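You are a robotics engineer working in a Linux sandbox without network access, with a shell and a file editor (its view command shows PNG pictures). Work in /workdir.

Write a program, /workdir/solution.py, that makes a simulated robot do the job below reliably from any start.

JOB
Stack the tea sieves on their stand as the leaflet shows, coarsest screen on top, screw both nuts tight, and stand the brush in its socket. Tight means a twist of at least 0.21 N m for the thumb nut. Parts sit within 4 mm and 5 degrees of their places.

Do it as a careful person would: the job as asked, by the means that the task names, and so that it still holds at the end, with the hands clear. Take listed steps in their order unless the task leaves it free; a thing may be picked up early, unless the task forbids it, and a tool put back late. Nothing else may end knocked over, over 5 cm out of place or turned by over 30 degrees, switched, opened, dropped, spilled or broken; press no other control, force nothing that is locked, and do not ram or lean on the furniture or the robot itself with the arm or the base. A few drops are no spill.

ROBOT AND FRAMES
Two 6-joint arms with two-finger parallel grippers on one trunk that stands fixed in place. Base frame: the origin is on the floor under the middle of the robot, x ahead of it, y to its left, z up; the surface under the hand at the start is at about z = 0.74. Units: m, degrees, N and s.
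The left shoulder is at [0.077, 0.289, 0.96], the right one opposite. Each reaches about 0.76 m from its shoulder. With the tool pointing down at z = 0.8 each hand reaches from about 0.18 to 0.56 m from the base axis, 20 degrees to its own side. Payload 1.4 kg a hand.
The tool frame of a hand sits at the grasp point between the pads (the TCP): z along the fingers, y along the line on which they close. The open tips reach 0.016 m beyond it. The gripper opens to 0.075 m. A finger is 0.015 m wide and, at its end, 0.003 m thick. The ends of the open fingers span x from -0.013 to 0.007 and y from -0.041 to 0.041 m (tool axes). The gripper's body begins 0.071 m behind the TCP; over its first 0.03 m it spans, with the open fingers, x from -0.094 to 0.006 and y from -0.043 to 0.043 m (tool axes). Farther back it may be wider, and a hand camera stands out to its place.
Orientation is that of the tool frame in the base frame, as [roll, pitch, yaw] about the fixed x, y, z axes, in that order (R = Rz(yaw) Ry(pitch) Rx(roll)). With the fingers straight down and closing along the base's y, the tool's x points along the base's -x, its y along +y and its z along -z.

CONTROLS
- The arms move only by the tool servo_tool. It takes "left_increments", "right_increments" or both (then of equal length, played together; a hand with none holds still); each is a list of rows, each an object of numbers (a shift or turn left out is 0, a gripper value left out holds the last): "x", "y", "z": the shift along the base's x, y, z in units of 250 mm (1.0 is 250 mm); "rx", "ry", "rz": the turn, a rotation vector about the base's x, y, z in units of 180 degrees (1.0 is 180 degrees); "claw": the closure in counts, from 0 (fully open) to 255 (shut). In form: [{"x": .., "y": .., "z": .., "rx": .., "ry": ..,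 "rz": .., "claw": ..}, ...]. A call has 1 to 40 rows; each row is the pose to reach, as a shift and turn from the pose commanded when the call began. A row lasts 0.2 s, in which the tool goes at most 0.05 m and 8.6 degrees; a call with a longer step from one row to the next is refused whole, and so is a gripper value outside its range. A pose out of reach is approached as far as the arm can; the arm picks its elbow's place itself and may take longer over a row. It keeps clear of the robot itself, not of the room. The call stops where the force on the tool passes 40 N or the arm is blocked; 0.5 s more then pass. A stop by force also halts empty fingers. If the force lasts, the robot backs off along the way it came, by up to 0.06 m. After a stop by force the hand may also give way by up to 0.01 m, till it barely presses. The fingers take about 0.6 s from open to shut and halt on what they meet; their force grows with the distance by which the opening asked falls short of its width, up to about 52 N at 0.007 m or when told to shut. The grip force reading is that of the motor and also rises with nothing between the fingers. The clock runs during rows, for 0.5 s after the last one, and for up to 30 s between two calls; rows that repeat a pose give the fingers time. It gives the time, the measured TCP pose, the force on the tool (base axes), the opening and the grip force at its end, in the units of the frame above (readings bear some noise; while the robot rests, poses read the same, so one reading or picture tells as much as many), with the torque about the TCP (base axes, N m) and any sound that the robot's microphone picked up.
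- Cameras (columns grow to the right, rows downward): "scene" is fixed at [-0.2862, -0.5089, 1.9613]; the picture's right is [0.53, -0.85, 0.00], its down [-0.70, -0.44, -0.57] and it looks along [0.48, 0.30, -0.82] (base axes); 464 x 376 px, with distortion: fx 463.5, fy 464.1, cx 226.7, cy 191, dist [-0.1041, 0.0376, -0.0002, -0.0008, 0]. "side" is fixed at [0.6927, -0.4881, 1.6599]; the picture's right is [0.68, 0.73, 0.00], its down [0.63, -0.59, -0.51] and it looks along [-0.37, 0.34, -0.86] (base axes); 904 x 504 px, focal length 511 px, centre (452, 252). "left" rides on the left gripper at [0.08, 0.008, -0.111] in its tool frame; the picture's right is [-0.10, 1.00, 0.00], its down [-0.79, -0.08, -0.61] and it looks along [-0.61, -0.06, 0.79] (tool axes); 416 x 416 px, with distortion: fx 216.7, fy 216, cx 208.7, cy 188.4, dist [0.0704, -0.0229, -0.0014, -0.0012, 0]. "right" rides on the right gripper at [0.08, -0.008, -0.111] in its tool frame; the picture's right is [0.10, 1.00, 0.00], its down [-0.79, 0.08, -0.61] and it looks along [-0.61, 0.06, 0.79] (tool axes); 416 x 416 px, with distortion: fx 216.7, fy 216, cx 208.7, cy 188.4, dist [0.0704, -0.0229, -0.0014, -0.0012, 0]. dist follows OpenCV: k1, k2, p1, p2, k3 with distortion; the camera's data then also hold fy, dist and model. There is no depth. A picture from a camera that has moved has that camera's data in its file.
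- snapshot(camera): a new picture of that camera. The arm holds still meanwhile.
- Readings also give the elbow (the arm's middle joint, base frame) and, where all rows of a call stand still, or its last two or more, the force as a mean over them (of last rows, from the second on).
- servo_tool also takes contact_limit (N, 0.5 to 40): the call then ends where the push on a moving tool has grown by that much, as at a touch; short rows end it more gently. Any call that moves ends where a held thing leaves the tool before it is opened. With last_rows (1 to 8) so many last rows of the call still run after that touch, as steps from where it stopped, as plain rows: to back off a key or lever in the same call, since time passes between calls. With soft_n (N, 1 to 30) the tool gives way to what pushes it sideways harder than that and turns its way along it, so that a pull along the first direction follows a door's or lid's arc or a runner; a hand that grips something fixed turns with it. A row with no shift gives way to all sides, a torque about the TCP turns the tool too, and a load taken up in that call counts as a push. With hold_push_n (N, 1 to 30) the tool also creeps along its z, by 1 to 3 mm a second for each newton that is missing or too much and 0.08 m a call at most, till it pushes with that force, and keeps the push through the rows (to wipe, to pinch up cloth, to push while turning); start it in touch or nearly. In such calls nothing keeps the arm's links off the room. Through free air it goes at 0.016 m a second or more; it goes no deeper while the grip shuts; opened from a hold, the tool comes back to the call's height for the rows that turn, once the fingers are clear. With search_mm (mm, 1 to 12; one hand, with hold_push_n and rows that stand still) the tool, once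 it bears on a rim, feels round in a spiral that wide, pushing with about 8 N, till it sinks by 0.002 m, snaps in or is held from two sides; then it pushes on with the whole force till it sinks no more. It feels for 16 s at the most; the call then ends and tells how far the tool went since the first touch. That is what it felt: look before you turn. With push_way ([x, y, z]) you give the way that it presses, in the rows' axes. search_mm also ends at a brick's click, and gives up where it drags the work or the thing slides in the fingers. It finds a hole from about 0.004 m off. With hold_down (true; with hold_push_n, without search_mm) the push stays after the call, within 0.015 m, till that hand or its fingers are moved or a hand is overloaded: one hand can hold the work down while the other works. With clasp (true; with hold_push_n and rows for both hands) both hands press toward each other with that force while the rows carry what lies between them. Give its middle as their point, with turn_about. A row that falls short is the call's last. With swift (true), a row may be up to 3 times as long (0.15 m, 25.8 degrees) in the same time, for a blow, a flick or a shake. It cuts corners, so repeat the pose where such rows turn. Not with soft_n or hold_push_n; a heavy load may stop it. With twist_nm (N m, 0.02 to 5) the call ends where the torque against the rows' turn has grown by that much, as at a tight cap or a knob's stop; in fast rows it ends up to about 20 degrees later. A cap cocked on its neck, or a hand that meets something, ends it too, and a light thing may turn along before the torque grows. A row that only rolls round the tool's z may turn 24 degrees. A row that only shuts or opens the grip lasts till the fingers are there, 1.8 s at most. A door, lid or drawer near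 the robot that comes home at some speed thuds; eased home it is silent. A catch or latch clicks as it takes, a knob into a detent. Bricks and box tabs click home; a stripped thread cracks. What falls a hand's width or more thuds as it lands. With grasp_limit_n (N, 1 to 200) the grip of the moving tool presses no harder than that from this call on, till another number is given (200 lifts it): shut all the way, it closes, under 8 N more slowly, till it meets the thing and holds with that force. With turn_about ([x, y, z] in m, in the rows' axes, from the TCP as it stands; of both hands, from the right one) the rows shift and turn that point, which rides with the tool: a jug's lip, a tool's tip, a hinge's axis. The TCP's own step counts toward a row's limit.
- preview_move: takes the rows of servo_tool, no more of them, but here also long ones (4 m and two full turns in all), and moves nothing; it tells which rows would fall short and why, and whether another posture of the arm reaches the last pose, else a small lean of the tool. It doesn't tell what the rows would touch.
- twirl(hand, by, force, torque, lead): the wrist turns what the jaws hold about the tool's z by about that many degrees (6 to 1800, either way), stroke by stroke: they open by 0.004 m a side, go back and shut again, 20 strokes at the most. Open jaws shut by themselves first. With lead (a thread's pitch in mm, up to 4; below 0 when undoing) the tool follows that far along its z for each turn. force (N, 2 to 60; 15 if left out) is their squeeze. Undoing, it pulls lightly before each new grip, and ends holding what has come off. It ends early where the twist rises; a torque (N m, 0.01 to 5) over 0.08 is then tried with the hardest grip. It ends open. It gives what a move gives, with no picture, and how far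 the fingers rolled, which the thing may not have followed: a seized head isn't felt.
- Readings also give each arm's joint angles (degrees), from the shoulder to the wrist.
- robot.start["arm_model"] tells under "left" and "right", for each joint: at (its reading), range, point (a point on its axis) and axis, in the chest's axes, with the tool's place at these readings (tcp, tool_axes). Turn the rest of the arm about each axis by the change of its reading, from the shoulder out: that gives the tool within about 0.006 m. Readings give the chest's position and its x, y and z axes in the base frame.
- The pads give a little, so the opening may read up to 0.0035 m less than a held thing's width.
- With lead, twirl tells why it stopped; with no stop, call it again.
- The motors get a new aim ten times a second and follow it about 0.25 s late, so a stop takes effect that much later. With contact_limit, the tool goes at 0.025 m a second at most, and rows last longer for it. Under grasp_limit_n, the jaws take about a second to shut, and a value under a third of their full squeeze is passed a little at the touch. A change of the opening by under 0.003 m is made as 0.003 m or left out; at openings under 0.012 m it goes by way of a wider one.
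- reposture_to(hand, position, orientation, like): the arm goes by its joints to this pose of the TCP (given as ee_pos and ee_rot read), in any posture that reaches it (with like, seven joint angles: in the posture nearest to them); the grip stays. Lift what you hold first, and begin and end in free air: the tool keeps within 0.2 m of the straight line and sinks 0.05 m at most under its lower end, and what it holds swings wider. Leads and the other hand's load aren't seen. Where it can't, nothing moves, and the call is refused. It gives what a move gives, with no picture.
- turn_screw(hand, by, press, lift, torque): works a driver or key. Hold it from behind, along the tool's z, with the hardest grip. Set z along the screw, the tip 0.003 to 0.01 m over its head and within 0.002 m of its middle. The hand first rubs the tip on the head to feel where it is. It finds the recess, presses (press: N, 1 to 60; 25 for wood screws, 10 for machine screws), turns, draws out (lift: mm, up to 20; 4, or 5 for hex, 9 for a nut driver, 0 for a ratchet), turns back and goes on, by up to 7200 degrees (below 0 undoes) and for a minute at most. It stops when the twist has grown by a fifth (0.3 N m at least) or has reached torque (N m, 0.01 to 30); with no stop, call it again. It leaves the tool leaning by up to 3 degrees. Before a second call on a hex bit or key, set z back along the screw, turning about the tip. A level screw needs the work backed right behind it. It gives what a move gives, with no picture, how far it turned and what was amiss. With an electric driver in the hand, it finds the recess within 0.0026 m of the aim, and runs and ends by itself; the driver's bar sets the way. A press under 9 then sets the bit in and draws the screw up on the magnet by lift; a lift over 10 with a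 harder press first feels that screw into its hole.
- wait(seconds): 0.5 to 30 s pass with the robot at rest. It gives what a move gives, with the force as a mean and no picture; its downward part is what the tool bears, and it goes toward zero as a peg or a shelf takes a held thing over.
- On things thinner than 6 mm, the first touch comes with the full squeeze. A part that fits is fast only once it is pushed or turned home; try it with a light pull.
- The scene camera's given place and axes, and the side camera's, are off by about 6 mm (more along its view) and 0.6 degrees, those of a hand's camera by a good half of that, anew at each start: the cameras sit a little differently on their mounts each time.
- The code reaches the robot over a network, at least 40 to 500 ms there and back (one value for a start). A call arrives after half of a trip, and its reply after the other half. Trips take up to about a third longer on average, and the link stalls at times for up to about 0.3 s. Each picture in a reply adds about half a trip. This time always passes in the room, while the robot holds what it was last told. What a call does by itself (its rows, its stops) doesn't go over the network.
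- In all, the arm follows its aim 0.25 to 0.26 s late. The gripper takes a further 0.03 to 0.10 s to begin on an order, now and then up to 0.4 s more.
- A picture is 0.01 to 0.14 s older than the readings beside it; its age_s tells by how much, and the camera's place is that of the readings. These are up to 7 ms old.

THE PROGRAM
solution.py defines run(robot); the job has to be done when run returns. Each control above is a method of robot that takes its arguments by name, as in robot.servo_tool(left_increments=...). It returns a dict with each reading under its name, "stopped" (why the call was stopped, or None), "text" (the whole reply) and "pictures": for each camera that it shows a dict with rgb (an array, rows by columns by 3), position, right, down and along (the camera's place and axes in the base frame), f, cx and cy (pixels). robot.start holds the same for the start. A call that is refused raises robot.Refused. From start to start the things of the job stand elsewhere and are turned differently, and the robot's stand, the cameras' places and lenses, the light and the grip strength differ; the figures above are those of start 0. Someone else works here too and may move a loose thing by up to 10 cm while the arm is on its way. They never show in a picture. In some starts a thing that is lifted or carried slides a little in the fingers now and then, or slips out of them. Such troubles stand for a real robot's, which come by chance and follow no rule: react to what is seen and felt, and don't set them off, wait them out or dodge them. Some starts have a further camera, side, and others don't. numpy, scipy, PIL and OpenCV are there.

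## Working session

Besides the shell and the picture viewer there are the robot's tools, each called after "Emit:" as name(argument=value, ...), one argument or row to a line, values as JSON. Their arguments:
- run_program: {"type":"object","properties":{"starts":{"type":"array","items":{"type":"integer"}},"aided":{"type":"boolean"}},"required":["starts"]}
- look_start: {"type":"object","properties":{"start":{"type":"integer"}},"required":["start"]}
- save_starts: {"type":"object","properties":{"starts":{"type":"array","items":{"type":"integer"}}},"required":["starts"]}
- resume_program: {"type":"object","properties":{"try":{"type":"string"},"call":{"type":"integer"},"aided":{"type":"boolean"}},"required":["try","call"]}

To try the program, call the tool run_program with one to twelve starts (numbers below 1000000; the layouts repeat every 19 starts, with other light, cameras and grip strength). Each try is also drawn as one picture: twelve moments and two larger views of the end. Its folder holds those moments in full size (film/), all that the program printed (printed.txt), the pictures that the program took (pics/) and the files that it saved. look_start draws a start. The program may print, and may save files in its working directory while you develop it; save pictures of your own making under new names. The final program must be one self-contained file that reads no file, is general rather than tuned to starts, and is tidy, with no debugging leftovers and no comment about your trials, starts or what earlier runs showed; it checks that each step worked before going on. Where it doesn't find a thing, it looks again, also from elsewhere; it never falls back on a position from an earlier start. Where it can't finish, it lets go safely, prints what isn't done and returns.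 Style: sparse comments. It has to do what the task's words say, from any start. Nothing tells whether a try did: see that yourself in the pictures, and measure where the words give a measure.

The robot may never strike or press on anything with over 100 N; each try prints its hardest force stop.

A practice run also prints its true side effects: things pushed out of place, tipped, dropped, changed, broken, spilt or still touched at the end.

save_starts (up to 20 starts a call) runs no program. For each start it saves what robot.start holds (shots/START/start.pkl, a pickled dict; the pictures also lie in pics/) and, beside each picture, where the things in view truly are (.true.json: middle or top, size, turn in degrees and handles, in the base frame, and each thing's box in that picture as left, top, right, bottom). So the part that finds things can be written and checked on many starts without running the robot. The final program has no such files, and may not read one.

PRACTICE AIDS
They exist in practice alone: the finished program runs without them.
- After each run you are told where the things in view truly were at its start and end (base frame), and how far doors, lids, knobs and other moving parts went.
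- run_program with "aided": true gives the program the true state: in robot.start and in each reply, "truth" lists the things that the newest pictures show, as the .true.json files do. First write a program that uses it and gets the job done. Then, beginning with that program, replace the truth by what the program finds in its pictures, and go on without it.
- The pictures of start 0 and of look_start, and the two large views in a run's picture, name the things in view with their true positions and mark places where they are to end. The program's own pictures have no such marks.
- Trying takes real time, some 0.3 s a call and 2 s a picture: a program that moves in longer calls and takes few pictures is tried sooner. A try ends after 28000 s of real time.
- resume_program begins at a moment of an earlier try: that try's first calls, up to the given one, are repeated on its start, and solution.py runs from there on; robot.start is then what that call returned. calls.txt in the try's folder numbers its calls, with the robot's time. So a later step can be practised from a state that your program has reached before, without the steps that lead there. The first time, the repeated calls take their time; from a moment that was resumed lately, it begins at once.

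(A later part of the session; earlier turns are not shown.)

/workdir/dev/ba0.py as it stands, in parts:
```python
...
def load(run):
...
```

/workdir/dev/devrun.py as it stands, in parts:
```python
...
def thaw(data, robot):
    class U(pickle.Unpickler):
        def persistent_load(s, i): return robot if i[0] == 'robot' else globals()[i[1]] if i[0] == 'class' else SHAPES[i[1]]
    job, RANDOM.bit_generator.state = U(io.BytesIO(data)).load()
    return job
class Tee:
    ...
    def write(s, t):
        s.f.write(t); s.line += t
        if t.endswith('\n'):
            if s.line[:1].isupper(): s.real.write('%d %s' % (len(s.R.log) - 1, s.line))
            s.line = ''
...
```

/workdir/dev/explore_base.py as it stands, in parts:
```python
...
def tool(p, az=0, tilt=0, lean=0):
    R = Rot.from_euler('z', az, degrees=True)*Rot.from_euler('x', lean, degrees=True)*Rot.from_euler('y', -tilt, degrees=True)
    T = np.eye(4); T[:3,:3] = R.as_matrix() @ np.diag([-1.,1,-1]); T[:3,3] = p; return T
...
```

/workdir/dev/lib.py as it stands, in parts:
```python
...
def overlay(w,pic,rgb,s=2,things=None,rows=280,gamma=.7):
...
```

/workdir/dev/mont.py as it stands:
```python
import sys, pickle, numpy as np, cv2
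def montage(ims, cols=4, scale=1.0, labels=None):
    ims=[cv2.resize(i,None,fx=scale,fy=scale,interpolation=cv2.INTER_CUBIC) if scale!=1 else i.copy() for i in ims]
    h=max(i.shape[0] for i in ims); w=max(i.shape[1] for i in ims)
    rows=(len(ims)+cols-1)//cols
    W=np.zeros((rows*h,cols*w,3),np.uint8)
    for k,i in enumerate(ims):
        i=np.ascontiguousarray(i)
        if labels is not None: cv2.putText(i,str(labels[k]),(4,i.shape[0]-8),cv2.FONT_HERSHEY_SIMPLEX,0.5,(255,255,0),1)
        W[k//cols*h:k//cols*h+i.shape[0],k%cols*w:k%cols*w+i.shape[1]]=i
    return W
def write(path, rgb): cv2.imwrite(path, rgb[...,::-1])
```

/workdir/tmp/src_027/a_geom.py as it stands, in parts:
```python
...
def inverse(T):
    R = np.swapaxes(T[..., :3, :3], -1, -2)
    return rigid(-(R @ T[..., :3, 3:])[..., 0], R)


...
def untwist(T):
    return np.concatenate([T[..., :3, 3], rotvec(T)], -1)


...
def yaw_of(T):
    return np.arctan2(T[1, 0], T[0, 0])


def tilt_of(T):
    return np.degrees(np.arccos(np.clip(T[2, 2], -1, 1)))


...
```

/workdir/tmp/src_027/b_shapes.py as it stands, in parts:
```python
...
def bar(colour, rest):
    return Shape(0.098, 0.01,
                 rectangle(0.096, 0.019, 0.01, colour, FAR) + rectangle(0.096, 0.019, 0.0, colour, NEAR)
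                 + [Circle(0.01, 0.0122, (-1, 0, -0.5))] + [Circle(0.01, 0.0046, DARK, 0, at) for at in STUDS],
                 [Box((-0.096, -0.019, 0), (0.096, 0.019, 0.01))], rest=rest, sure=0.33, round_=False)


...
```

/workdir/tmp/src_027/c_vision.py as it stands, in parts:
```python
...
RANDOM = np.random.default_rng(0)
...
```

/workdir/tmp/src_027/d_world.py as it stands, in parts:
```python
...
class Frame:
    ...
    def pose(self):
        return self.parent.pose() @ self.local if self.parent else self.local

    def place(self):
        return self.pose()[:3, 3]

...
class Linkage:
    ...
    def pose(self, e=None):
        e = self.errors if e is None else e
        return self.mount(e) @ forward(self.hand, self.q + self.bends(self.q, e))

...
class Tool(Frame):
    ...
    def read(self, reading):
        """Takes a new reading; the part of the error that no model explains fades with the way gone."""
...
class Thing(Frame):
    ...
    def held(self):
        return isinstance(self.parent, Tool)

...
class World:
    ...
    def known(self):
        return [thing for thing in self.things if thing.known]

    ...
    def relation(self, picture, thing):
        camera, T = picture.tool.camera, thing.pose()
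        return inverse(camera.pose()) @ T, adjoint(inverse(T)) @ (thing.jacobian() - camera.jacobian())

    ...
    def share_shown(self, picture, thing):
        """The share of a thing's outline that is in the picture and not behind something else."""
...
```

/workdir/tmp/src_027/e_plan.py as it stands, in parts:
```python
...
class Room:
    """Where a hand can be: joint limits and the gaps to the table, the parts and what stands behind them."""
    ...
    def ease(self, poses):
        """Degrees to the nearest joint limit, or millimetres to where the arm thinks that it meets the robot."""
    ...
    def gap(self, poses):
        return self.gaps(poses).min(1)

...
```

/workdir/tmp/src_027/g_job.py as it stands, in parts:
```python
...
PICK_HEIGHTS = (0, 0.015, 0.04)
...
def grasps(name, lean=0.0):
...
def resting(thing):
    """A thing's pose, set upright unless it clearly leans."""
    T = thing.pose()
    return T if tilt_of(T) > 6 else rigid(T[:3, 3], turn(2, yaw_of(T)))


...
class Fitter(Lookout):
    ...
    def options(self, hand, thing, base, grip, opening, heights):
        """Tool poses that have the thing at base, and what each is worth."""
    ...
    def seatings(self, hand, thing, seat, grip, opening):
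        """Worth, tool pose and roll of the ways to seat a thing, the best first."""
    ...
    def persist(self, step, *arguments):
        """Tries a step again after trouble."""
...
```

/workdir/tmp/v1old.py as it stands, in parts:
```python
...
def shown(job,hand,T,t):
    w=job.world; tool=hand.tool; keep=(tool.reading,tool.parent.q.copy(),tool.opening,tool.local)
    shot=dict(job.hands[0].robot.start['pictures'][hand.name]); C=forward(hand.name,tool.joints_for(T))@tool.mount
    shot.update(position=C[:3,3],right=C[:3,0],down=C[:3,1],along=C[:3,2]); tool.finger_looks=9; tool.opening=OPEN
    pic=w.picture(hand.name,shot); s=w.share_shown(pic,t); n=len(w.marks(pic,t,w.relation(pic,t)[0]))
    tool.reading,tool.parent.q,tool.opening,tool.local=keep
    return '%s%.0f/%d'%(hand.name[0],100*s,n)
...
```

```bash
cd /workdir && cat dev/full.py dev/lib.py dev/from.py; cat tmp/b5_11.txt; sed -n 1,400p dev/spy.py | head -70
```

```text
def carry_on(R, fitter, todo):
    try:
        while todo:
            mark(R, (fitter, todo)); fitter.persist(*todo[0][1:]); todo.pop(0)
        print('DONE')
    except FAULTS as trouble:
        print("STOPPED, as %r. Not done: %d" % (trouble, len(todo)))
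    withdraw(fitter)
def main(R):
    np.set_printoptions(precision=1, suppress=True)
    fitter = Fitter(R); todo = steps(fitter); fitter.survey()
    for thing in fitter.world.parts:
        if not thing.known:
            fitter.persist(fitter.find, thing)
    carry_on(R, fitter, todo)
import glob,os,sys,pickle,time
sys.path.insert(0,'/workdir/dev')
from mont import montage, write
for _f in sorted(glob.glob(os.environ.get('SRC','/workdir/src')+'/*.py')): exec(compile(open(_f).read(),_f,'exec'))
np.set_printoptions(precision=2,suppress=True,linewidth=170)
NAME={'sieve stand':'stand','catch pan':'pan','sieve ring':'ring','sieve lid':'lid','clamp bar':'bar','thumb nut':'nut','screen brush':'brush','clamp tray':'tray'}
def truths(tr):
    return [(NAME.get(t['name'],t['name']),rigid([*t['centre'][:2],t['foot_top_z'][0]],turn(2,np.radians(t['yaw'])))) for t in tr if NAME.get(t['name'],t['name']) in SHAPES]
def overlay(w,pic,rgb,s=2,things=None,rows=280,gamma=.7):
    im=cv2.resize((255*(rgb/255)**gamma).astype(np.uint8),None,fx=s,fy=s,interpolation=cv2.INTER_CUBIC)
    cs,_=cv2.findContours(pic.clear,cv2.RETR_LIST,cv2.CHAIN_APPROX_SIMPLE)
    cv2.drawContours(im,[(c*s).astype(np.int32) for c in cs],-1,(255,0,255),1)
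    for t in things or w.known():
        T=w.relation(pic,t)[0]; m=w.marks(pic,t,T)
        for p in pic.project(apply(T,m[:,:3])): cv2.circle(im,tuple(np.round(((p+.5)*s-.5)*8).astype(int)),5,(0,255,255),-1,cv2.LINE_AA,3)
    return im[:int(rows*s)]
"""from.py RUN MARK LAST: thaws a mark with the current src and tracks the later pictures."""
import sys
exec(open('/workdir/dev/lib.py').read()); exec(open('/workdir/dev/devrun.py').read())
class Replay: pass
IMS=[];LB=[]
for a in sys.argv[1:]:
    RUN,K,LAST=a.split(':'); K=int(K); LAST=int(LAST)
    LOG,MARKS=pickle.load(open(f'/workdir/runs/{RUN}/log.pkl','rb'))
    job=thaw(MARKS[K],Replay())
    if isinstance(job,tuple): job=job[0]
    w=job.world; w.slack=0
    for k in range(K+1,LAST+1):
        name,kw,r=LOG[k]
        if name!='snapshot':
            for h in job.hands: h.take_in(r)
            continue
        shot=r['pictures'][kw['camera']]; pic=w.picture(kw['camera'],shot); w.track(pic)
        print(RUN,'@',k,' '.join(f'{t.name}:{t.match.quality:.2f}/{t.match.likeness:.2f}/{t.match.surprise:.0f}/{t.match.count}{"" if t.seen else "!"}' for t in w.things if t.match and t.match.count))
        if k>=LAST-1: im=overlay(w,pic,shot['rgb'],1.3,rows=262)
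    IMS.append(im); LB.append(k)
write('/workdir/tmp/a.png',montage(IMS,3,1,LB))


# ---- dev logging
def _truth(robot):
    for e in robot.log[::-1]:
        if e[2].get('truth'): return e[2]['truth']
    return []
def truth_near(hand, thing):
    key = thing.name.split()[0]
    tr = [t for t in _truth(hand.robot) if key in t['name'] and 'tray' not in t['name']]
    if not tr: return ''
    t = min(tr, key=lambda t: np.linalg.norm(np.array(t['centre']) - thing.middle()))
    return 'T', *[round(1e3 * x) for x in t['centre']], t['yaw'], t['tilt']
def _wrap(cls, name, after, before=None):
    f = getattr(cls, name)
    def g(*a, **k):
        if before: before(*a, **k)
        r = f(*a, **k)
        if after: after(r, *a, **k)
        return r
    setattr(cls, name, g)
def _n(hand): return '@%d' % (len(hand.robot.log) - 1)
def _q(t): return '%.2f%s' % (t.match.quality, '' if t.seen else '!') if t.match else '-'
def _az(T): return round(np.degrees(wrap(yaw_of(T) - np.pi)))
def _off(seat, t):
    T = seat.offset(t); return '%s tilt %.1f' % (np.round(T[:3, 3] * 1e3, 1), tilt_of(T))
_wrap(Fitter, 'pick', lambda r, job, hand, thing, *a: print('  ', _n(hand), 'held', hand.tool.opening, _q(thing), 'tilt %.1f' % tilt_of(thing.pose()), truth_near(hand, thing)),
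      lambda job, hand, thing, g, near: print(_n(hand), thing.name, hand.name, np.round(thing.place() * 1e3), 'tilt', round(np.degrees(np.arctan2(g.pose[0, 2], -g.pose[2, 2]))), 'lean %.0f' % tilt_of(thing.pose()), 'az', _az(near)))
_wrap(Fitter, 'carry', lambda r, job, hand, seat: print('  ', _n(hand), 'over', _off(seat, hand.load), 'az', _az(hand.pose()), 'roll', r))
_wrap(Fitter, 'inspect', lambda r, job, hand, t, seat: print('  ', _n(hand), 'left', seat.holds(t), _off(seat, t), _q(t), _q(job.stand), truth_near(hand, t)))
_LOST = []
_wrap(Fitter, 'find', lambda r, job, t: _LOST.pop() and print('Found', t.name, np.round(t.middle() * 1e3), 'tilt %.0f' % tilt_of(t.pose()), _q(t), *truth_near(job.hands[0], t)),
      lambda job, t: _LOST.append(t.lost) or t.lost and print(_n(job.hands[0]), 'find', t.name))
_wrap(Fitter, 'put_down', lambda r, job, hand, place: print('  ', _n(hand), 'put down', np.round(place.pose()[:3, 3] * 1e3), round(tilt_of(place.pose()))))
_wrap(World, 'recognise', lambda r, w, pic, t: r and w.stand.known and t.known and print('      recognised', t.name, np.round(t.middle() * 1e3), 'tilt %.0f' % tilt_of(t.pose()), _q(t)))
_wrap(Fitter, 'survey', lambda r, job: print(_n(job.hands[0]), 'survey, unknown:', [t.name for t in job.world.things if not t.known]))
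_wrap(Screwing, 'plan', lambda r, s: print(_n(s.hand), 'screw', s.hand.name, 'tilt', round(180 - tilt_of(s.grasp.pose)), s.low, s.high))

def _scr(what):
    return lambda r, s, *a: print('     ', _n(s.hand), what, r if what == 'stroke' else '%.2f' % r, round(s.turned), 'M %.2f' % s.torque(), 'b %.0f' % s.bearing(), np.round(s.hand.miss(s.pose(s.bearing())) * -1e3, 1), s.hand.tool.opening, _q(s.nut), (s.hand.reply['stopped'] or '')[30:60])
_wrap(Screwing, 'stroke', _scr('stroke'))
_wrap(Screwing, 'wring', _scr('wring'))
_SEAT = []
_wrap(Fitter, 'insert', lambda r, job, hand, seat, roll: _SEAT.clear(), lambda job, hand, seat, roll: _SEAT.append(seat))
_wrap(Hand, 'nudge', lambda r, hand, *a: _SEAT and hand.load and print('     ', _n(hand), 'nudge', _off(_SEAT[-1], hand.load), _q(hand.load), _q(hand.world.stand), hand.reply[hand.name + '_ft_force'][2]))
```

```bash
cd /workdir && export OMP_NUM_THREADS=1 && cat > dev/b9.py <<'E'
"""b9.py RUN MARK: replays the logged calls from a mark; at each Fitter.plan prints the bar's options."""
exec(open('/workdir/dev/lib.py').read()); exec(open('/workdir/dev/devrun.py').read())
LOG,M=pickle.load(open(f'/workdir/runs/{sys.argv[1]}/log.pkl','rb'))
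class End(Exception): pass
class Replay:
    Refused=type('Refused',(Exception,),{})
    k=int(sys.argv[2])
    def __getattr__(s,name):
        if name.startswith('__'): raise AttributeError(name)
        def call(**kw):
            s.k+=1
            if LOG[s.k][0]!=name or s.k>int(sys.argv[3]): raise End((s.k,name,LOG[s.k][0]))
            return LOG[s.k][2]
        return call
R=Replay()
job,todo=thaw(M[R.k],R); w=job.world
old=Fitter.plan
def plan(job,bar,seat):
    st=RANDOM.bit_generator.state
    print('@',R.k,'plan: slack',w.slack,'bar',(1e3*bar.place()).round(1),'tilt',round(tilt_of(bar.pose()),1),'yaw',np.degrees(yaw_of(bar.pose())).round(1),'lost',[t.name for t in w.things if t.lost])
    for t in w.things: print('   ',t.name,(1e3*t.place()).round(1),round(tilt_of(t.pose()),1),end=';')
    print()
    hand=job.hands[0]
    for g in grasps('bar',tilt_of(resting(bar)))[4::3]:
        picks,worth=job.options(hand,bar,resting(bar),g.pose,g.opening,PICK_HEIGHTS)
        ways=job.seatings(hand,bar,seat,g.pose,g.opening)
        room=Room(w,hand.name,g.opening); each={}
        for t in w.known():
            r=Room(w,hand.name,g.opening,without=[u for u in w.things if u is not t]); each[t.name]=min(each.get(t.name,99),(1e3*r.gap(picks[:1])[0]).round(1))
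        print('     tilt',round(180-tilt_of(g.pose)),'x',g.pose[0,3].round(3),'pick',worth.round(2),'ease',room.ease(picks).round(1),'gap',(1e3*room.gap(picks)).round(1),{k:float(v) for k,v in each.items() if v<5},'seat',[(float(round(a,2)),r) for a,T,r in ways[:2]])
    RANDOM.bit_generator.state=st
    return old(job,bar,seat)
Fitter.plan=plan
try: job.persist(*todo[0][1:])
except End as e: print('end',e)
E
timeout 550 python dev/b9.py 027_start106 195 216; cat tmp/b5_11.txt
```

```text
@ 195 plan: slack 0.0 bar [420.4  86.6 751.1] tilt 2.4 yaw -89.4 lost []
    stand [559.7 115.9 739.6] 0.1;    pan [559.9 115.8 750. ] 0.1;    ring [560.  115.3 772.2] 0.1;    ring [559.9 115.6 806. ] 0.1;    ring [560.8 115.7 839.9] 0.1;    fine screen [560.6 116.2 782.7] 0.1;    medium screen [561.  115.1 816.8] 0.1;    coarse screen [560.  115.4 850.6] 0.1;    lid [560.3 116.2 873.6] 0.1;    bar [420.4  86.6 751.1] 2.4;    nut [367.6  95.4 744. ] 0.2;    nut [367.8 165.9 743.7] 0.2;    brush [366.8   5.5 744.9] 0.1;    tray [397.4  90.5 741.4] 0.7;
     tilt 14 x -0.023 pick [-9. -9.] ease [48.6 -3.2] gap [-0.6 -0.9] {'tray': -0.6} seat [(1.72, 12)]
     tilt 14 x -0.003 pick [-9. -9.] ease [47.2 -0.9] gap [0.9 0.9] {'brush': 2.0, 'tray': 0.9} seat []
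     tilt 22 x 0.02 pick [-9. -9.] ease [53.5 -2.1] gap [-1.4 -0.6] {'brush': -1.4, 'tray': -0.9} seat [(1.59, 12)]
     tilt 30 x -0.007 pick [-9. -9.] ease [53.1 -9.5] gap [-0.7 -0.7] {'tray': -0.7} seat [(2.09, 9), (1.91, 12)]
     tilt 36 x -0.028 pick [-9. -9.] ease [ 48.7 -15.2] gap [-0.6 -0.9] {'tray': -0.6} seat [(2.24, 9), (1.91, 12)]
     tilt 36 x -0.008 pick [-9. -9.] ease [ 51.9 -13.3] gap [-0.3 -0.3] {'tray': -0.3} seat [(2.21, 9), (1.91, 12)]
     tilt 42 x 0.016 pick [-9. -9.] ease [ 49.4 -14.9] gap [-0.9 -0.6] {'tray': -0.9} seat [(2.24, 9), (2.2, 6)]
     tilt 47 x -0.009 pick [-9. -9.] ease [ 43.3 -20.9] gap [-0.7 -0.7] {'tray': -0.7} seat [(2.4, 6), (2.22, 9)]
Trying again, as the bar is out of reach
@ 200 plan: slack 0.0 bar [421.9  91.1 756.1] tilt 1.4 yaw -89.9 lost []
    stand [558.8 116.4 739.6] 0.1;    pan [558.9 116.3 749.9] 0.1;    ring [559.1 115.9 772.1] 0.1;    ring [558.9 116.2 806. ] 0.1;    ring [559.8 116.2 839.9] 0.1;    fine screen [559.6 116.8 782.7] 0.1;    medium screen [560.  115.7 816.8] 0.1;    coarse screen [559.  116.  850.6] 0.1;    lid [559.3 117.6 879.8] 16.8;    bar [421.9  91.1 756.1] 1.4;    nut [366.7  96.1 744.1] 0.2;    nut [366.8 166.6 743.8] 0.2;    brush [365.8   6.2 744.9] 0.0;    tray [396.5  91.1 741.4] 0.7;
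     tilt 14 x -0.023 pick [ 2.82 -9.  ] ease [47.3 -2.1] gap [2.9 3.2] {'tray': 2.9} seat []
     tilt 14 x -0.003 pick [ 2.18 -9.  ] ease [46.1  0.2] gap [5.5 5.5] {} seat []
     tilt 22 x 0.02 pick [ 1.09 -9.  ] ease [52.2 -1. ] gap [2.6 2.4] {'brush': 4.5, 'tray': 2.6} seat []
     tilt 30 x -0.007 pick [ 2.74 -9.  ] ease [51.8 -8.5] gap [2. 2.] {'tray': 2.0} seat []
     tilt 36 x -0.028 pick [ 2.69 -9.  ] ease [ 47.4 -14.2] gap [1.5 1.8] {'tray': 1.5} seat []
     tilt 36 x -0.008 pick [ 2.76 -9.  ] ease [ 50.6 -12.3] gap [4.1 4.2] {'tray': 4.1} seat []
     tilt 42 x 0.016 pick [ 2.57 -9.  ] ease [ 49.  -13.9] gap [1.4 1.2] {'tray': 1.4} seat []
     tilt 47 x -0.009 pick [ 2.29 -9.  ] ease [ 42.9 -20. ] gap [1. 1.] {'tray': 1.0} seat []
Trying again, as the bar is out of reach
@ 204 plan: slack 0.0008 bar [421.5  91.5 756. ] tilt 1.7 yaw -89.9 lost []
    stand [558.4 116.9 739.6] 0.1;    pan [558.6 116.7 749.9] 0.1;    ring [558.7 116.3 772.1] 0.1;    ring [558.5 116.6 806. ] 0.1;    ring [559.4 116.7 839.9] 0.1;    fine screen [559.3 117.2 782.7] 0.1;    medium screen [559.7 116.1 816.8] 0.1;    coarse screen [558.7 116.5 850.6] 0.1;    lid [559.  118.  879.8] 16.8;    bar [421.5  91.5 756. ] 1.7;    nut [366.4  96.5 744.1] 0.2;    nut [366.5 167.  743.8] 0.2;    brush [365.5   6.7 744.9] 0.1;    tray [396.1  91.5 741.4] 0.7;
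     tilt 14 x -0.023 pick [ 2.93 -9.  ] ease [47.4 -2.1] gap [3.6 3.9] {'tray': 3.6} seat []
     tilt 14 x -0.003 pick [ 2.35 -9.  ] ease [46.1  0.2] gap [6.2 6.2] {} seat []
     tilt 22 x 0.02 pick [ 1.49 -9.  ] ease [52.2 -1. ] gap [3.3 3.1] {'tray': 3.3} seat []
     tilt 30 x -0.007 pick [ 2.88 -9.  ] ease [51.8 -8.5] gap [2.7 2.7] {'tray': 2.7} seat []
     tilt 36 x -0.028 pick [ 2.68 -9.  ] ease [ 47.4 -14.2] gap [2.2 2.5] {'tray': 2.2} seat []
     tilt 36 x -0.008 pick [ 2.85 -9.  ] ease [ 50.6 -12.3] gap [4.8 4.9] {'tray': 4.8} seat []
     tilt 42 x 0.016 pick [ 2.47 -9.  ] ease [ 49.  -13.9] gap [2.1 1.9] {'tray': 2.1} seat []
     tilt 47 x -0.009 pick [ 2.75 -9.  ] ease [ 42.9 -20. ] gap [1.7 1.7] {'tray': 1.7} seat []
Trying again, as the bar is out of reach
@ 204 plan: slack 0.0016 bar [421.5  91.5 756. ] tilt 1.7 yaw -89.9 lost []
    stand [558.4 116.9 739.6] 0.1;    pan [558.6 116.7 749.9] 0.1;    ring [558.7 116.3 772.1] 0.1;    ring [558.5 116.6 806. ] 0.1;    ring [559.4 116.7 839.9] 0.1;    fine screen [559.3 117.2 782.7] 0.1;    medium screen [559.7 116.1 816.8] 0.1;    coarse screen [558.7 116.5 850.6] 0.1;    lid [559.  118.  879.8] 16.8;    bar [421.5  91.5 756. ] 1.7;    nut [366.4  96.5 744.1] 0.2;    nut [366.5 167.  743.8] 0.2;    brush [365.5   6.7 744.9] 0.1;    tray [396.1  91.5 741.4] 0.7;
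     tilt 14 x -0.023 pick [ 2.83 -9.  ] ease [47.4 -2.1] gap [4.4 4.7] {'tray': 4.4} seat [(0.91, 12)]
     tilt 14 x -0.003 pick [ 2.34 -9.  ] ease [46.1  0.2] gap [7. 7.] {} seat []
     tilt 22 x 0.02 pick [ 1.67 -9.  ] ease [52.2 -1. ] gap [4.1 3.9] {'tray': 4.1} seat []
     tilt 30 x -0.007 pick [ 3.08 -9.  ] ease [51.8 -8.5] gap [3.5 3.5] {'tray': 3.5} seat []
     tilt 36 x -0.028 pick [ 3.14 -9.  ] ease [ 47.4 -14.2] gap [3.  3.3] {'tray': 3.0} seat []
     tilt 36 x -0.008 pick [ 2.74 -9.  ] ease [ 50.6 -12.3] gap [5.6 5.7] {} seat []
     tilt 42 x 0.016 pick [ 2.53 -9.  ] ease [ 49.  -13.9] gap [2.9 2.7] {'tray': 2.9} seat []
     tilt 47 x -0.009 pick [ 2.74 -9.  ] ease [ 42.9 -20. ] gap [2.5 2.5] {'tray': 2.5} seat []
Trying again, as no way to carry the bar
end (217, 'snapshot', 'snapshot')
11 25/25/25/25 25/25/25/25 25/25/25/25 24/24/24/25 25/25/25/25 27/27/27/27 24/24/24/24 28/28/28/28
```

```bash
cd /workdir && export OMP_NUM_THREADS=1 && cat > dev/j1.py <<'E'
"""j1.py RUN MARK LAST: replays the logged calls from a mark and lists the jolts that the tracker accepts."""
exec(open('/workdir/dev/lib.py').read()); exec(open('/workdir/dev/devrun.py').read())
RUN=sys.argv[1]; LOG,M=pickle.load(open(f'/workdir/runs/{RUN}/log.pkl','rb'))
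class End(Exception): pass
class Replay:
    Refused=type('Refused',(Exception,),{})
    k=int(sys.argv[2])
    def __getattr__(s,name):
        if name.startswith('__'): raise AttributeError(name)
        def call(**kw):
            s.k+=1
            if s.k>=len(LOG) or LOG[s.k][0]!=name or s.k>int(sys.argv[3]): raise End((s.k,name))
            return LOG[s.k][2]
        return call
R=Replay()
job,todo=thaw(M[R.k],R); w=job.world; IMS=[];LB=[]
_track=World.track; _compare=World.compare
def track(w,pic):
    before={t:t.local.copy() for t in w.known()}; shown={t:w.share_shown(pic,t) for t in w.known()}; seen={}
    def compare(w,p,t,more=0.0):
        m=_compare(w,p,t,more); seen.setdefault(t,[]).append((m,m.quality,m.likeness,m.surprise,m.count)); return m
    World.compare=compare
    _track(w,pic)
    World.compare=_compare; hit=False
    for t,ms in seen.items():
        if len(ms)>1 and t.match is ms[1][0] and t.seen:
            d=untwist(inverse(before[t])@t.local); T=w.relation(pic,t)[0]
            kind='held' if t.held() else 'seated' if t.parent is w.stand else 'loose'
            print(RUN,'@',R.k,t.name,kind,'SUBJECT' if t in todo[0][2:3] else '-','shown %.2f dist %.2f'%(shown[t],np.linalg.norm(T[:3,3])),'q %.2f>%.2f like %.2f>%.2f sur %.0f n %d'%(ms[0][1],ms[1][1],ms[0][2],ms[1][2],ms[0][3],ms[1][4]),'moved %.1f mm %.1f deg'%(1e3*np.linalg.norm(d[:3]),np.degrees(np.linalg.norm(d[3:]))),flush=True)
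            hit|=np.linalg.norm(d[:3])>.003 and not t.held()
    if hit and os.environ.get('PIC'):
        IMS.append(overlay(w,pic,LOG[R.k][2]['pictures'][pic.tool.hand]['rgb'],2,rows=270)); LB.append(R.k)
World.track=track
try:
    while todo: job.persist(*todo[0][1:]); todo.pop(0)
except End as e: print('end',e)
if IMS: write('/workdir/tmp/%s.png'%os.environ['PIC'],montage(IMS,2,1,LB))
E
(PIC=a timeout 550 python dev/j1.py 027_start106 195 204 > tmp/j1a.txt 2>&1 &); PIC=b timeout 550 python dev/j1.py 027_start106 46 109; sleep 5; cat tmp/j1a.txt
```

```text
027_start106 @ 58 bar loose - shown 0.69 dist 0.21 q 0.65>0.84 like 0.41>0.41 sur 0 n 123 moved 9.6 mm 2.6 deg
027_start106 @ 109 fine screen seated - shown 0.34 dist 0.22 q 0.24>0.74 like 0.14>0.40 sur 0 n 12 moved 0.3 mm 0.0 deg
end (110, 'servo_tool')
Trying again, as the bar is out of reach
027_start106 @ 200 lid seated - shown 0.31 dist 0.31 q 0.50>1.00 like 0.21>0.68 sur 0 n 18 moved 6.0 mm 16.9 deg
Trying again, as the bar is out of reach
Trying again, as the bar is out of reach
end (205, 'servo_tool')
```

View /workdir/tmp/a.png

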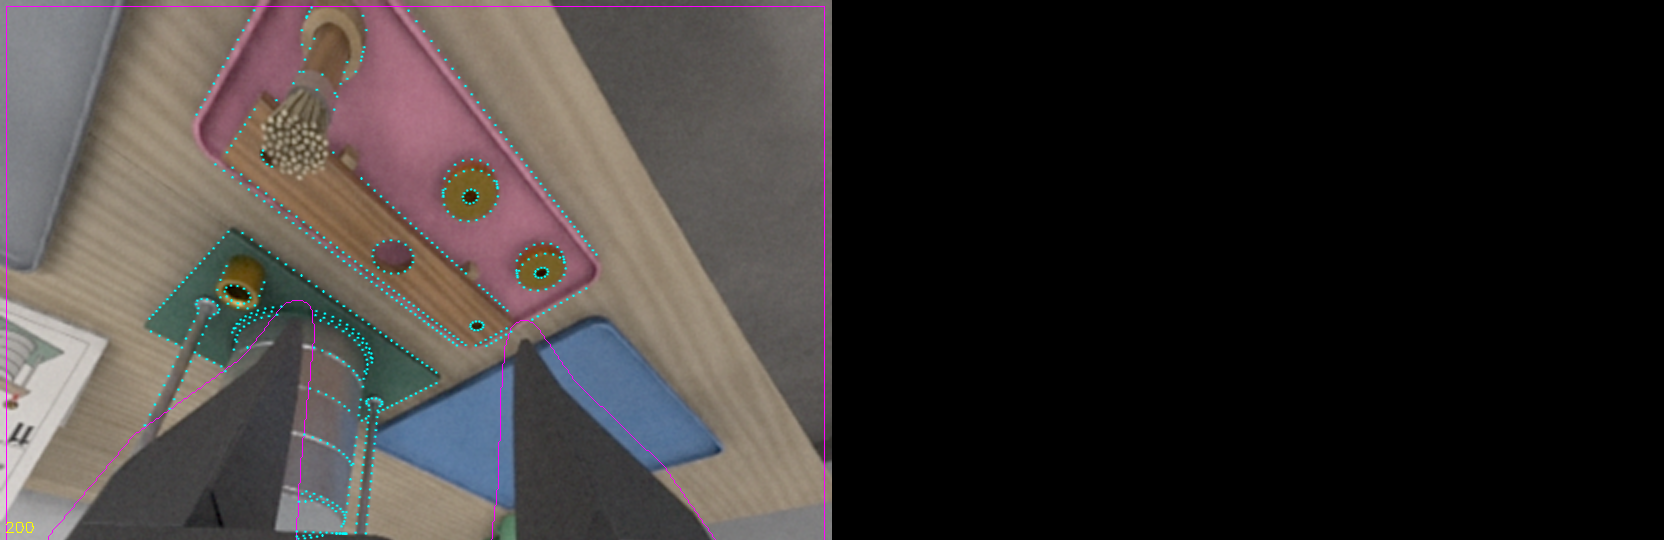

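View /workdir/tmp/b.png

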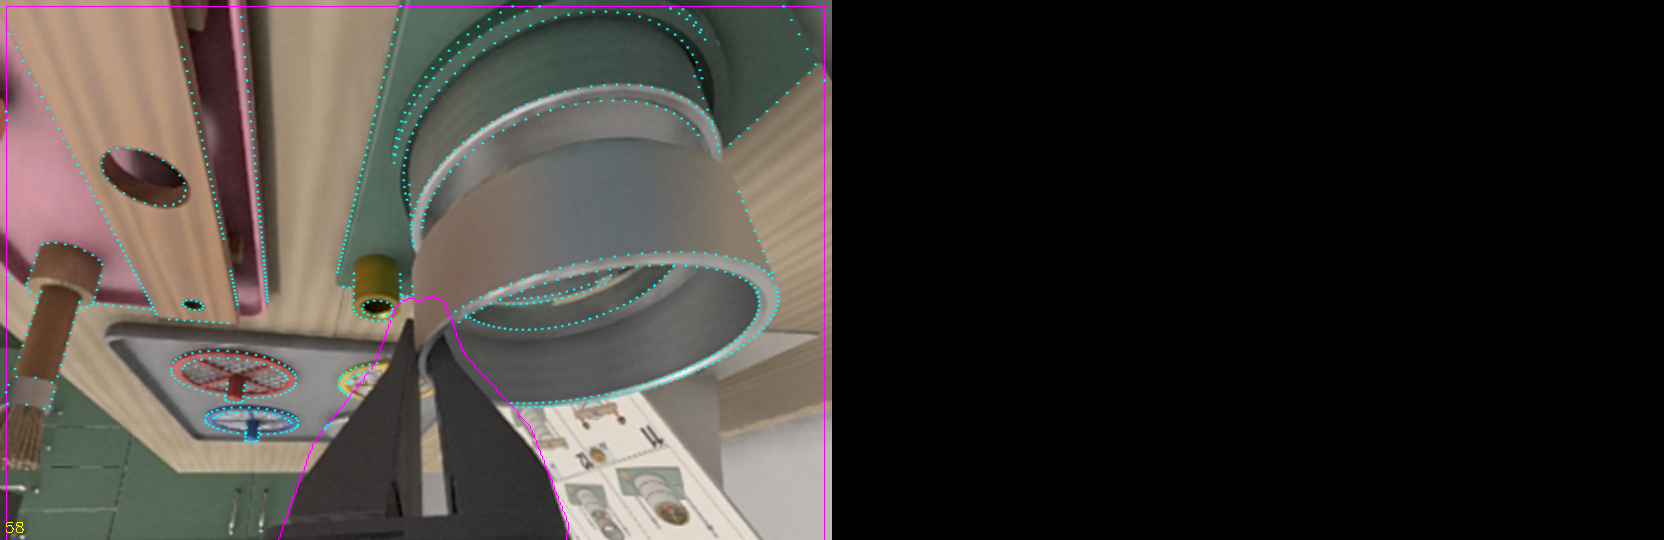

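```bash
cd /workdir && export OMP_NUM_THREADS=1 && diff -r src tmp/src_027 && echo same
cat > tmp/jall.sh <<'E'
r=$1; s=tmp/src_${r%%_*}
m=$(python - <<P
import pickle; print(min(pickle.load(open('runs/$r/log.pkl','rb'))[1]))
P
)
SRC=$s python dev/j1.py $r $m 9999 > tmp/j_$r.txt 2>&1
E
ls -d runs/027_start*/ runs/024_start*/ | xargs -n1 basename | sort -r | timeout 570 xargs -P2 -n1 bash tmp/jall.sh; cat tmp/j_0*.txt | cut -c1-170
```

```text
same
024_start75 @ 100 fine screen seated - shown 0.34 dist 0.22 q 0.30>0.83 like 0.17>0.51 sur 2 n 12 moved 0.9 mm 0.1 deg
024_start75 @ 128 ring seated - shown 0.61 dist 0.34 q 0.62>0.82 like 0.17>0.33 sur 0 n 69 moved 3.0 mm 2.6 deg
024_start75 @ 452 nut seated - shown 1.00 dist 0.26 q 0.63>0.80 like 0.25>0.30 sur 0 n 39 moved 0.3 mm 0.5 deg
024_start75 @ 455 lid seated - shown 0.51 dist 0.35 q 0.53>1.00 like 0.72>0.75 sur 0 n 18 moved 0.0 mm 0.0 deg
024_start75 @ 467 ring seated - shown 0.37 dist 0.22 q 0.29>0.70 like 0.17>0.46 sur 0 n 17 moved 9.3 mm 5.9 deg
024_start75 @ 469 lid seated - shown 0.63 dist 0.24 q 0.53>0.94 like 0.61>0.65 sur 2 n 32 moved 0.9 mm 2.3 deg
Trying again, as the fine screen is not where it was
024_start76 @ 95 fine screen seated - shown 0.35 dist 0.21 q 0.28>0.78 like 0.20>0.44 sur 0 n 13 moved 0.3 mm 0.0 deg
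024_start76 @ 495 ring seated - shown 0.91 dist 0.22 q 0.54>0.72 like 0.18>0.47 sur 2 n 25 moved 5.2 mm 3.6 deg
024_start76 @ 497 ring seated - shown 0.44 dist 0.22 q 0.57>0.92 like 0.40>0.32 sur 5 n 14 moved 3.0 mm 1.2 deg
024_start77 @ 144 medium screen seated - shown 0.34 dist 0.22 q 0.35>0.85 like 0.26>0.58 sur 1 n 13 moved 0.3 mm 0.0 deg
Trying again, as the coarse screen is not where it was
024_start77 @ 551 lid seated - shown 0.62 dist 0.23 q 0.61>0.97 like 0.57>0.61 sur 1 n 31 moved 0.0 mm 0.0 deg
024_start78 @ 177 ring seated - shown 0.53 dist 0.21 q 0.61>0.87 like 0.33>0.51 sur 1 n 98 moved 2.0 mm 1.5 deg
024_start78 @ 185 medium screen seated - shown 0.35 dist 0.22 q 0.47>0.85 like 0.28>0.58 sur 0 n 13 moved 0.1 mm 0.0 deg
024_start78 @ 270 bar seated - shown 0.40 dist 0.32 q 0.55>0.86 like 0.39>0.53 sur 3 n 36 moved 4.5 mm 3.4 deg
024_start78 @ 276 bar seated - shown 0.41 dist 0.33 q 0.45>0.77 like 0.37>0.49 sur 1 n 37 moved 6.5 mm 4.4 deg
024_start78 @ 354 lid seated - shown 0.32 dist 0.17 q 0.63>0.86 like 0.55>0.68 sur 10 n 37 moved 2.6 mm 0.7 deg
024_start78 @ 384 nut seated - shown 0.48 dist 0.28 q 0.53>0.95 like 0.25>0.29 sur 1 n 18 moved 0.5 mm 0.2 deg
024_start78 @ 467 lid seated - shown 0.37 dist 0.16 q 0.64>0.83 like 0.39>0.51 sur 3 n 58 moved 0.0 mm 0.1 deg
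024_start78 @ 495 tray loose - shown 0.90 dist 0.24 q 0.57>0.74 like 0.31>0.32 sur 4 n 155 moved 5.4 mm 0.4 deg
024_start78 @ 504 ring seated - shown 0.49 dist 0.23 q 0.08>0.92 like -0.36>0.49 sur 0 n 23 moved 3.4 mm 1.9 deg
024_start79 @ 317 tray loose - shown 0.58 dist 0.16 q 0.83>0.86 like 0.31>0.37 sur 27 n 149 moved 2.7 mm 0.1 deg
Trying again, as the brush doesn't sit right
024_start79 @ 493 tray loose - shown 0.73 dist 0.39 q 0.50>0.76 like 0.16>0.21 sur 2 n 75 moved 2.9 mm 2.1 deg
Trying again, as the ring slipped out of the fingers
024_start80 @ 55 bar loose - shown 0.32 dist 0.41 q 0.62>0.88 like 0.34>0.34 sur 1 n 33 moved 0.2 mm 0.1 deg
024_start80 @ 60 bar loose - shown 0.58 dist 0.37 q 0.63>0.93 like 0.35>0.40 sur 1 n 60 moved 0.3 mm 0.2 deg
024_start80 @ 166 medium screen seated - shown 0.35 dist 0.21 q 0.22>0.77 like 0.12>0.49 sur 0 n 13 moved 0.3 mm 0.0 deg
024_start81 @ 198 lid seated - shown 0.37 dist 0.24 q 0.56>0.87 like 0.60>0.71 sur 1 n 15 moved 0.4 mm 0.4 deg
024_start81 @ 224 tray loose - shown 0.48 dist 0.15 q 0.61>0.92 like 0.16>0.25 sur 3 n 120 moved 10.3 mm 1.6 deg
024_start81 @ 224 ring seated - shown 0.40 dist 0.30 q 0.51>0.81 like -0.01>0.56 sur 0 n 10 moved 2.8 mm 7.2 deg
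024_start81 @ 252 tray loose - shown 0.30 dist 0.34 q 0.57>1.00 like 0.14>0.18 sur 13 n 37 moved 7.7 mm 1.3 deg
024_start81 @ 384 nut seated - shown 0.84 dist 0.15 q 0.54>0.72 like 0.25>0.27 sur 1 n 39 moved 4.5 mm 6.0 deg
024_start81 @ 565 tray loose - shown 0.83 dist 0.24 q 0.88>0.90 like 0.38>0.37 sur 25 n 135 moved 5.5 mm 0.5 deg
024_start81 @ 576 ring seated - shown 0.38 dist 0.23 q 0.49>0.93 like 0.02>0.26 sur 7 n 25 moved 2.2 mm 0.9 deg
024_start81 @ 576 lid seated - shown 0.37 dist 0.23 q 0.29>0.89 like 0.60>0.74 sur 1 n 14 moved 0.0 mm 0.0 deg
Trying again, as the ring slipped out of the fingers
024_start82 @ 56 bar loose - shown 0.38 dist 0.39 q 0.55>0.77 like 0.40>0.36 sur 2 n 38 moved 0.1 mm 0.0 deg
024_start82 @ 121 fine screen seated - shown 0.34 dist 0.22 q 0.27>0.82 like -0.01>0.27 sur 0 n 12 moved 0.2 mm 0.0 deg
024_start82 @ 166 medium screen seated - shown 0.34 dist 0.22 q 0.31>0.78 like 0.19>0.54 sur 0 n 13 moved 0.2 mm 0.0 deg
024_start83 @ 506 ring seated - shown 0.87 dist 0.34 q 0.35>0.86 like -0.03>0.59 sur 1 n 22 moved 16.8 mm 4.5 deg
024_start83 @ 508 ring seated - shown 0.50 dist 0.34 q 0.57>0.73 like 0.44>0.54 sur 0 n 15 moved 1.2 mm 4.1 deg
024_start83 @ 515 ring seated - shown 0.41 dist 0.22 q 0.41>0.84 like -0.10>0.28 sur 1 n 39 moved 0.6 mm 1.5 deg
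024_start83 @ 517 ring seated - shown 0.59 dist 0.23 q 0.54>0.95 like 0.08>0.36 sur 1 n 18 moved 2.5 mm 3.5 deg
024_start83 @ 519 ring seated - shown 0.45 dist 0.22 q 0.41>0.82 like -0.02>0.27 sur 4 n 43 moved 1.8 mm 0.4 deg
024_start83 @ 519 lid seated - shown 0.37 dist 0.22 q 0.42>0.95 like 0.55>0.61 sur 1 n 19 moved 0.0 mm 0.0 deg
024_start84 @ 24 tray loose - shown 0.40 dist 0.20 q 0.35>0.79 like 0.20>0.22 sur 1 n 79 moved 3.5 mm 1.2 deg
024_start84 @ 88 fine screen seated - shown 0.34 dist 0.22 q 0.23>0.72 like 0.12>0.36 sur 0 n 12 moved 0.5 mm 0.0 deg
024_start84 @ 130 medium screen seated - shown 0.34 dist 0.22 q 0.35>0.77 like 0.31>0.51 sur 0 n 13 moved 0.2 mm 0.0 deg
024_start84 @ 226 tray loose - shown 0.79 dist 0.20 q 0.64>0.82 like 0.37>0.42 sur 9 n 161 moved 2.6 mm 2.2 deg
024_start84 @ 616 ring seated - shown 0.78 dist 0.35 q 0.17>0.80 like 0.06>0.49 sur 0 n 19 moved 14.8 mm 3.8 deg
024_start84 @ 616 lid seated - shown 0.76 dist 0.36 q 0.57>0.91 like 0.70>0.73 sur 0 n 11 moved 0.0 mm 0.0 deg
024_start84 @ 622 ring seated - shown 0.70 dist 0.36 q 0.41>0.99 like 0.04>0.31 sur 1 n 13 moved 0.1 mm 0.0 deg
024_start84 @ 622 lid seated - shown 0.57 dist 0.36 q 0.62>0.78 like 0.57>0.59 sur 0 n 23 moved 1.9 mm 4.9 deg
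024_start84 @ 625 ring seated - shown 0.39 dist 0.22 q 0.48>0.84 like -0.02>0.35 sur 0 n 31 moved 2.3 mm 0.9 deg
Trying again, as the ring slipped out of the fingers
024_start85 @ 336 bar seated - shown 0.48 dist 0.30 q 0.43>0.93 like 0.27>0.49 sur 3 n 45 moved 5.3 mm 5.1 deg
024_start85 @ 342 tray loose - shown 0.81 dist 0.20 q 0.57>0.88 like 0.38>0.38 sur 3 n 162 moved 2.0 mm 1.8 deg
024_start85 @ 345 bar seated - shown 0.79 dist 0.24 q 0.59>0.96 like 0.43>0.53 sur 18 n 117 moved 5.2 mm 5.1 deg
024_start85 @ 456 ring seated - shown 0.71 dist 0.30 q 0.59>0.78 like -0.07>0.44 sur 2 n 27 moved 11.5 mm 4.2 deg
024_start85 @ 463 tray loose - shown 0.41 dist 0.18 q 0.99>1.00 like 0.36>0.34 sur 27 n 94 moved 2.1 mm 0.5 deg
024_start85 @ 463 ring seated - shown 0.70 dist 0.30 q 0.57>0.77 like 0.29>0.57 sur 0 n 30 moved 10.1 mm 4.6 deg
024_start85 @ 466 lid seated - shown 0.49 dist 0.24 q 0.48>0.96 like 0.60>0.69 sur 0 n 28 moved 1.0 mm 2.2 deg
024_start85 @ 466 ring seated - shown 0.47 dist 0.22 q 0.40>1.00 like 0.01>0.50 sur 1 n 19 moved 2.8 mm 5.5 deg
024_start86 @ 42 bar loose - shown 0.62 dist 0.19 q 0.60>0.82 like 0.40>0.40 sur 3 n 123 moved 0.2 mm 0.1 deg
024_start86 @ 44 bar loose - shown 0.62 dist 0.18 q 0.63>0.82 like 0.40>0.41 sur 0 n 123 moved 6.0 mm 3.3 deg
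024_start86 @ 95 fine screen seated - shown 0.34 dist 0.22 q 0.25>0.90 like 0.14>0.42 sur 0 n 12 moved 0.3 mm 0.0 deg
024_start86 @ 169 lid held SUBJECT shown 0.74 dist 0.16 q 0.73>0.97 like 0.43>0.57 sur 26 n 116 moved 6.5 mm 0.9 deg
024_start86 @ 527 lid seated - shown 0.32 dist 0.28 q 0.36>0.87 like 0.38>0.42 sur 0 n 15 moved 0.0 mm 0.0 deg
024_start86 @ 529 lid seated - shown 0.31 dist 0.28 q 0.54>0.91 like 0.47>0.53 sur 1 n 11 moved 0.0 mm 0.0 deg
024_start86 @ 539 lid seated - shown 0.59 dist 0.23 q 0.55>0.97 like 0.54>0.64 sur 2 n 29 moved 0.6 mm 2.0 deg
027_start106 @ 58 bar loose - shown 0.69 dist 0.21 q 0.65>0.84 like 0.41>0.41 sur 0 n 123 moved 9.6 mm 2.6 deg
027_start106 @ 109 fine screen seated - shown 0.34 dist 0.22 q 0.24>0.74 like 0.14>0.40 sur 0 n 12 moved 0.3 mm 0.0 deg
Trying again, as the bar is out of reach
027_start106 @ 200 lid seated - shown 0.31 dist 0.31 q 0.50>1.00 like 0.21>0.68 sur 0 n 18 moved 6.0 mm 16.9 deg
Trying again, as the bar is out of reach
Trying again, as the bar is out of reach
Trying again, as no way to carry the bar
Trying again, as no way to carry the bar
027_start106 @ 252 lid seated - shown 0.44 dist 0.21 q 0.13>0.96 like 0.26>0.54 sur 4 n 34 moved 3.2 mm 15.9 deg
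027_start106 @ 346 lid seated - shown 0.47 dist 0.21 q 0.65>0.91 like 0.48>0.63 sur 3 n 44 moved 3.5 mm 1.8 deg
027_start106 @ 409 lid seated - shown 0.64 dist 0.24 q 0.54>0.93 like 0.32>0.44 sur 2 n 65 moved 2.6 mm 1.0 deg
027_start106 @ 541 tray loose - shown 0.93 dist 0.25 q 0.63>0.84 like 0.32>0.33 sur 15 n 152 moved 8.2 mm 0.8 deg
027_start106 @ 546 lid seated - shown 0.63 dist 0.24 q 0.35>0.96 like 0.54>0.67 sur 0 n 29 moved 0.7 mm 2.1 deg
027_start111 @ 107 fine screen seated - shown 0.33 dist 0.22 q 0.61>0.92 like 0.34>0.42 sur 0 n 12 moved 0.3 mm 0.0 deg
027_start111 @ 153 medium screen seated - shown 0.34 dist 0.21 q 0.41>0.98 like 0.27>0.58 sur 1 n 12 moved 0.5 mm 0.0 deg
027_start111 @ 238 lid seated - shown 0.45 dist 0.25 q 0.41>1.00 like 0.70>0.78 sur 2 n 42 moved 4.7 mm 0.4 deg
027_start111 @ 240 ring seated - shown 0.43 dist 0.26 q 0.35>0.82 like 0.37>0.56 sur 0 n 27 moved 3.6 mm 0.7 deg
027_start117 @ 166 medium screen seated - shown 0.33 dist 0.22 q 0.29>0.90 like 0.24>0.54 sur 0 n 13 moved 0.3 mm 0.0 deg
027_start117 @ 486 nut seated - shown 0.85 dist 0.37 q 0.36>0.82 like 0.15>0.28 sur 0 n 21 moved 0.5 mm 0.1 deg
027_start136 @ 145 medium screen seated - shown 0.34 dist 0.22 q 0.43>0.77 like 0.34>0.52 sur 2 n 13 moved 0.9 mm 0.0 deg
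```

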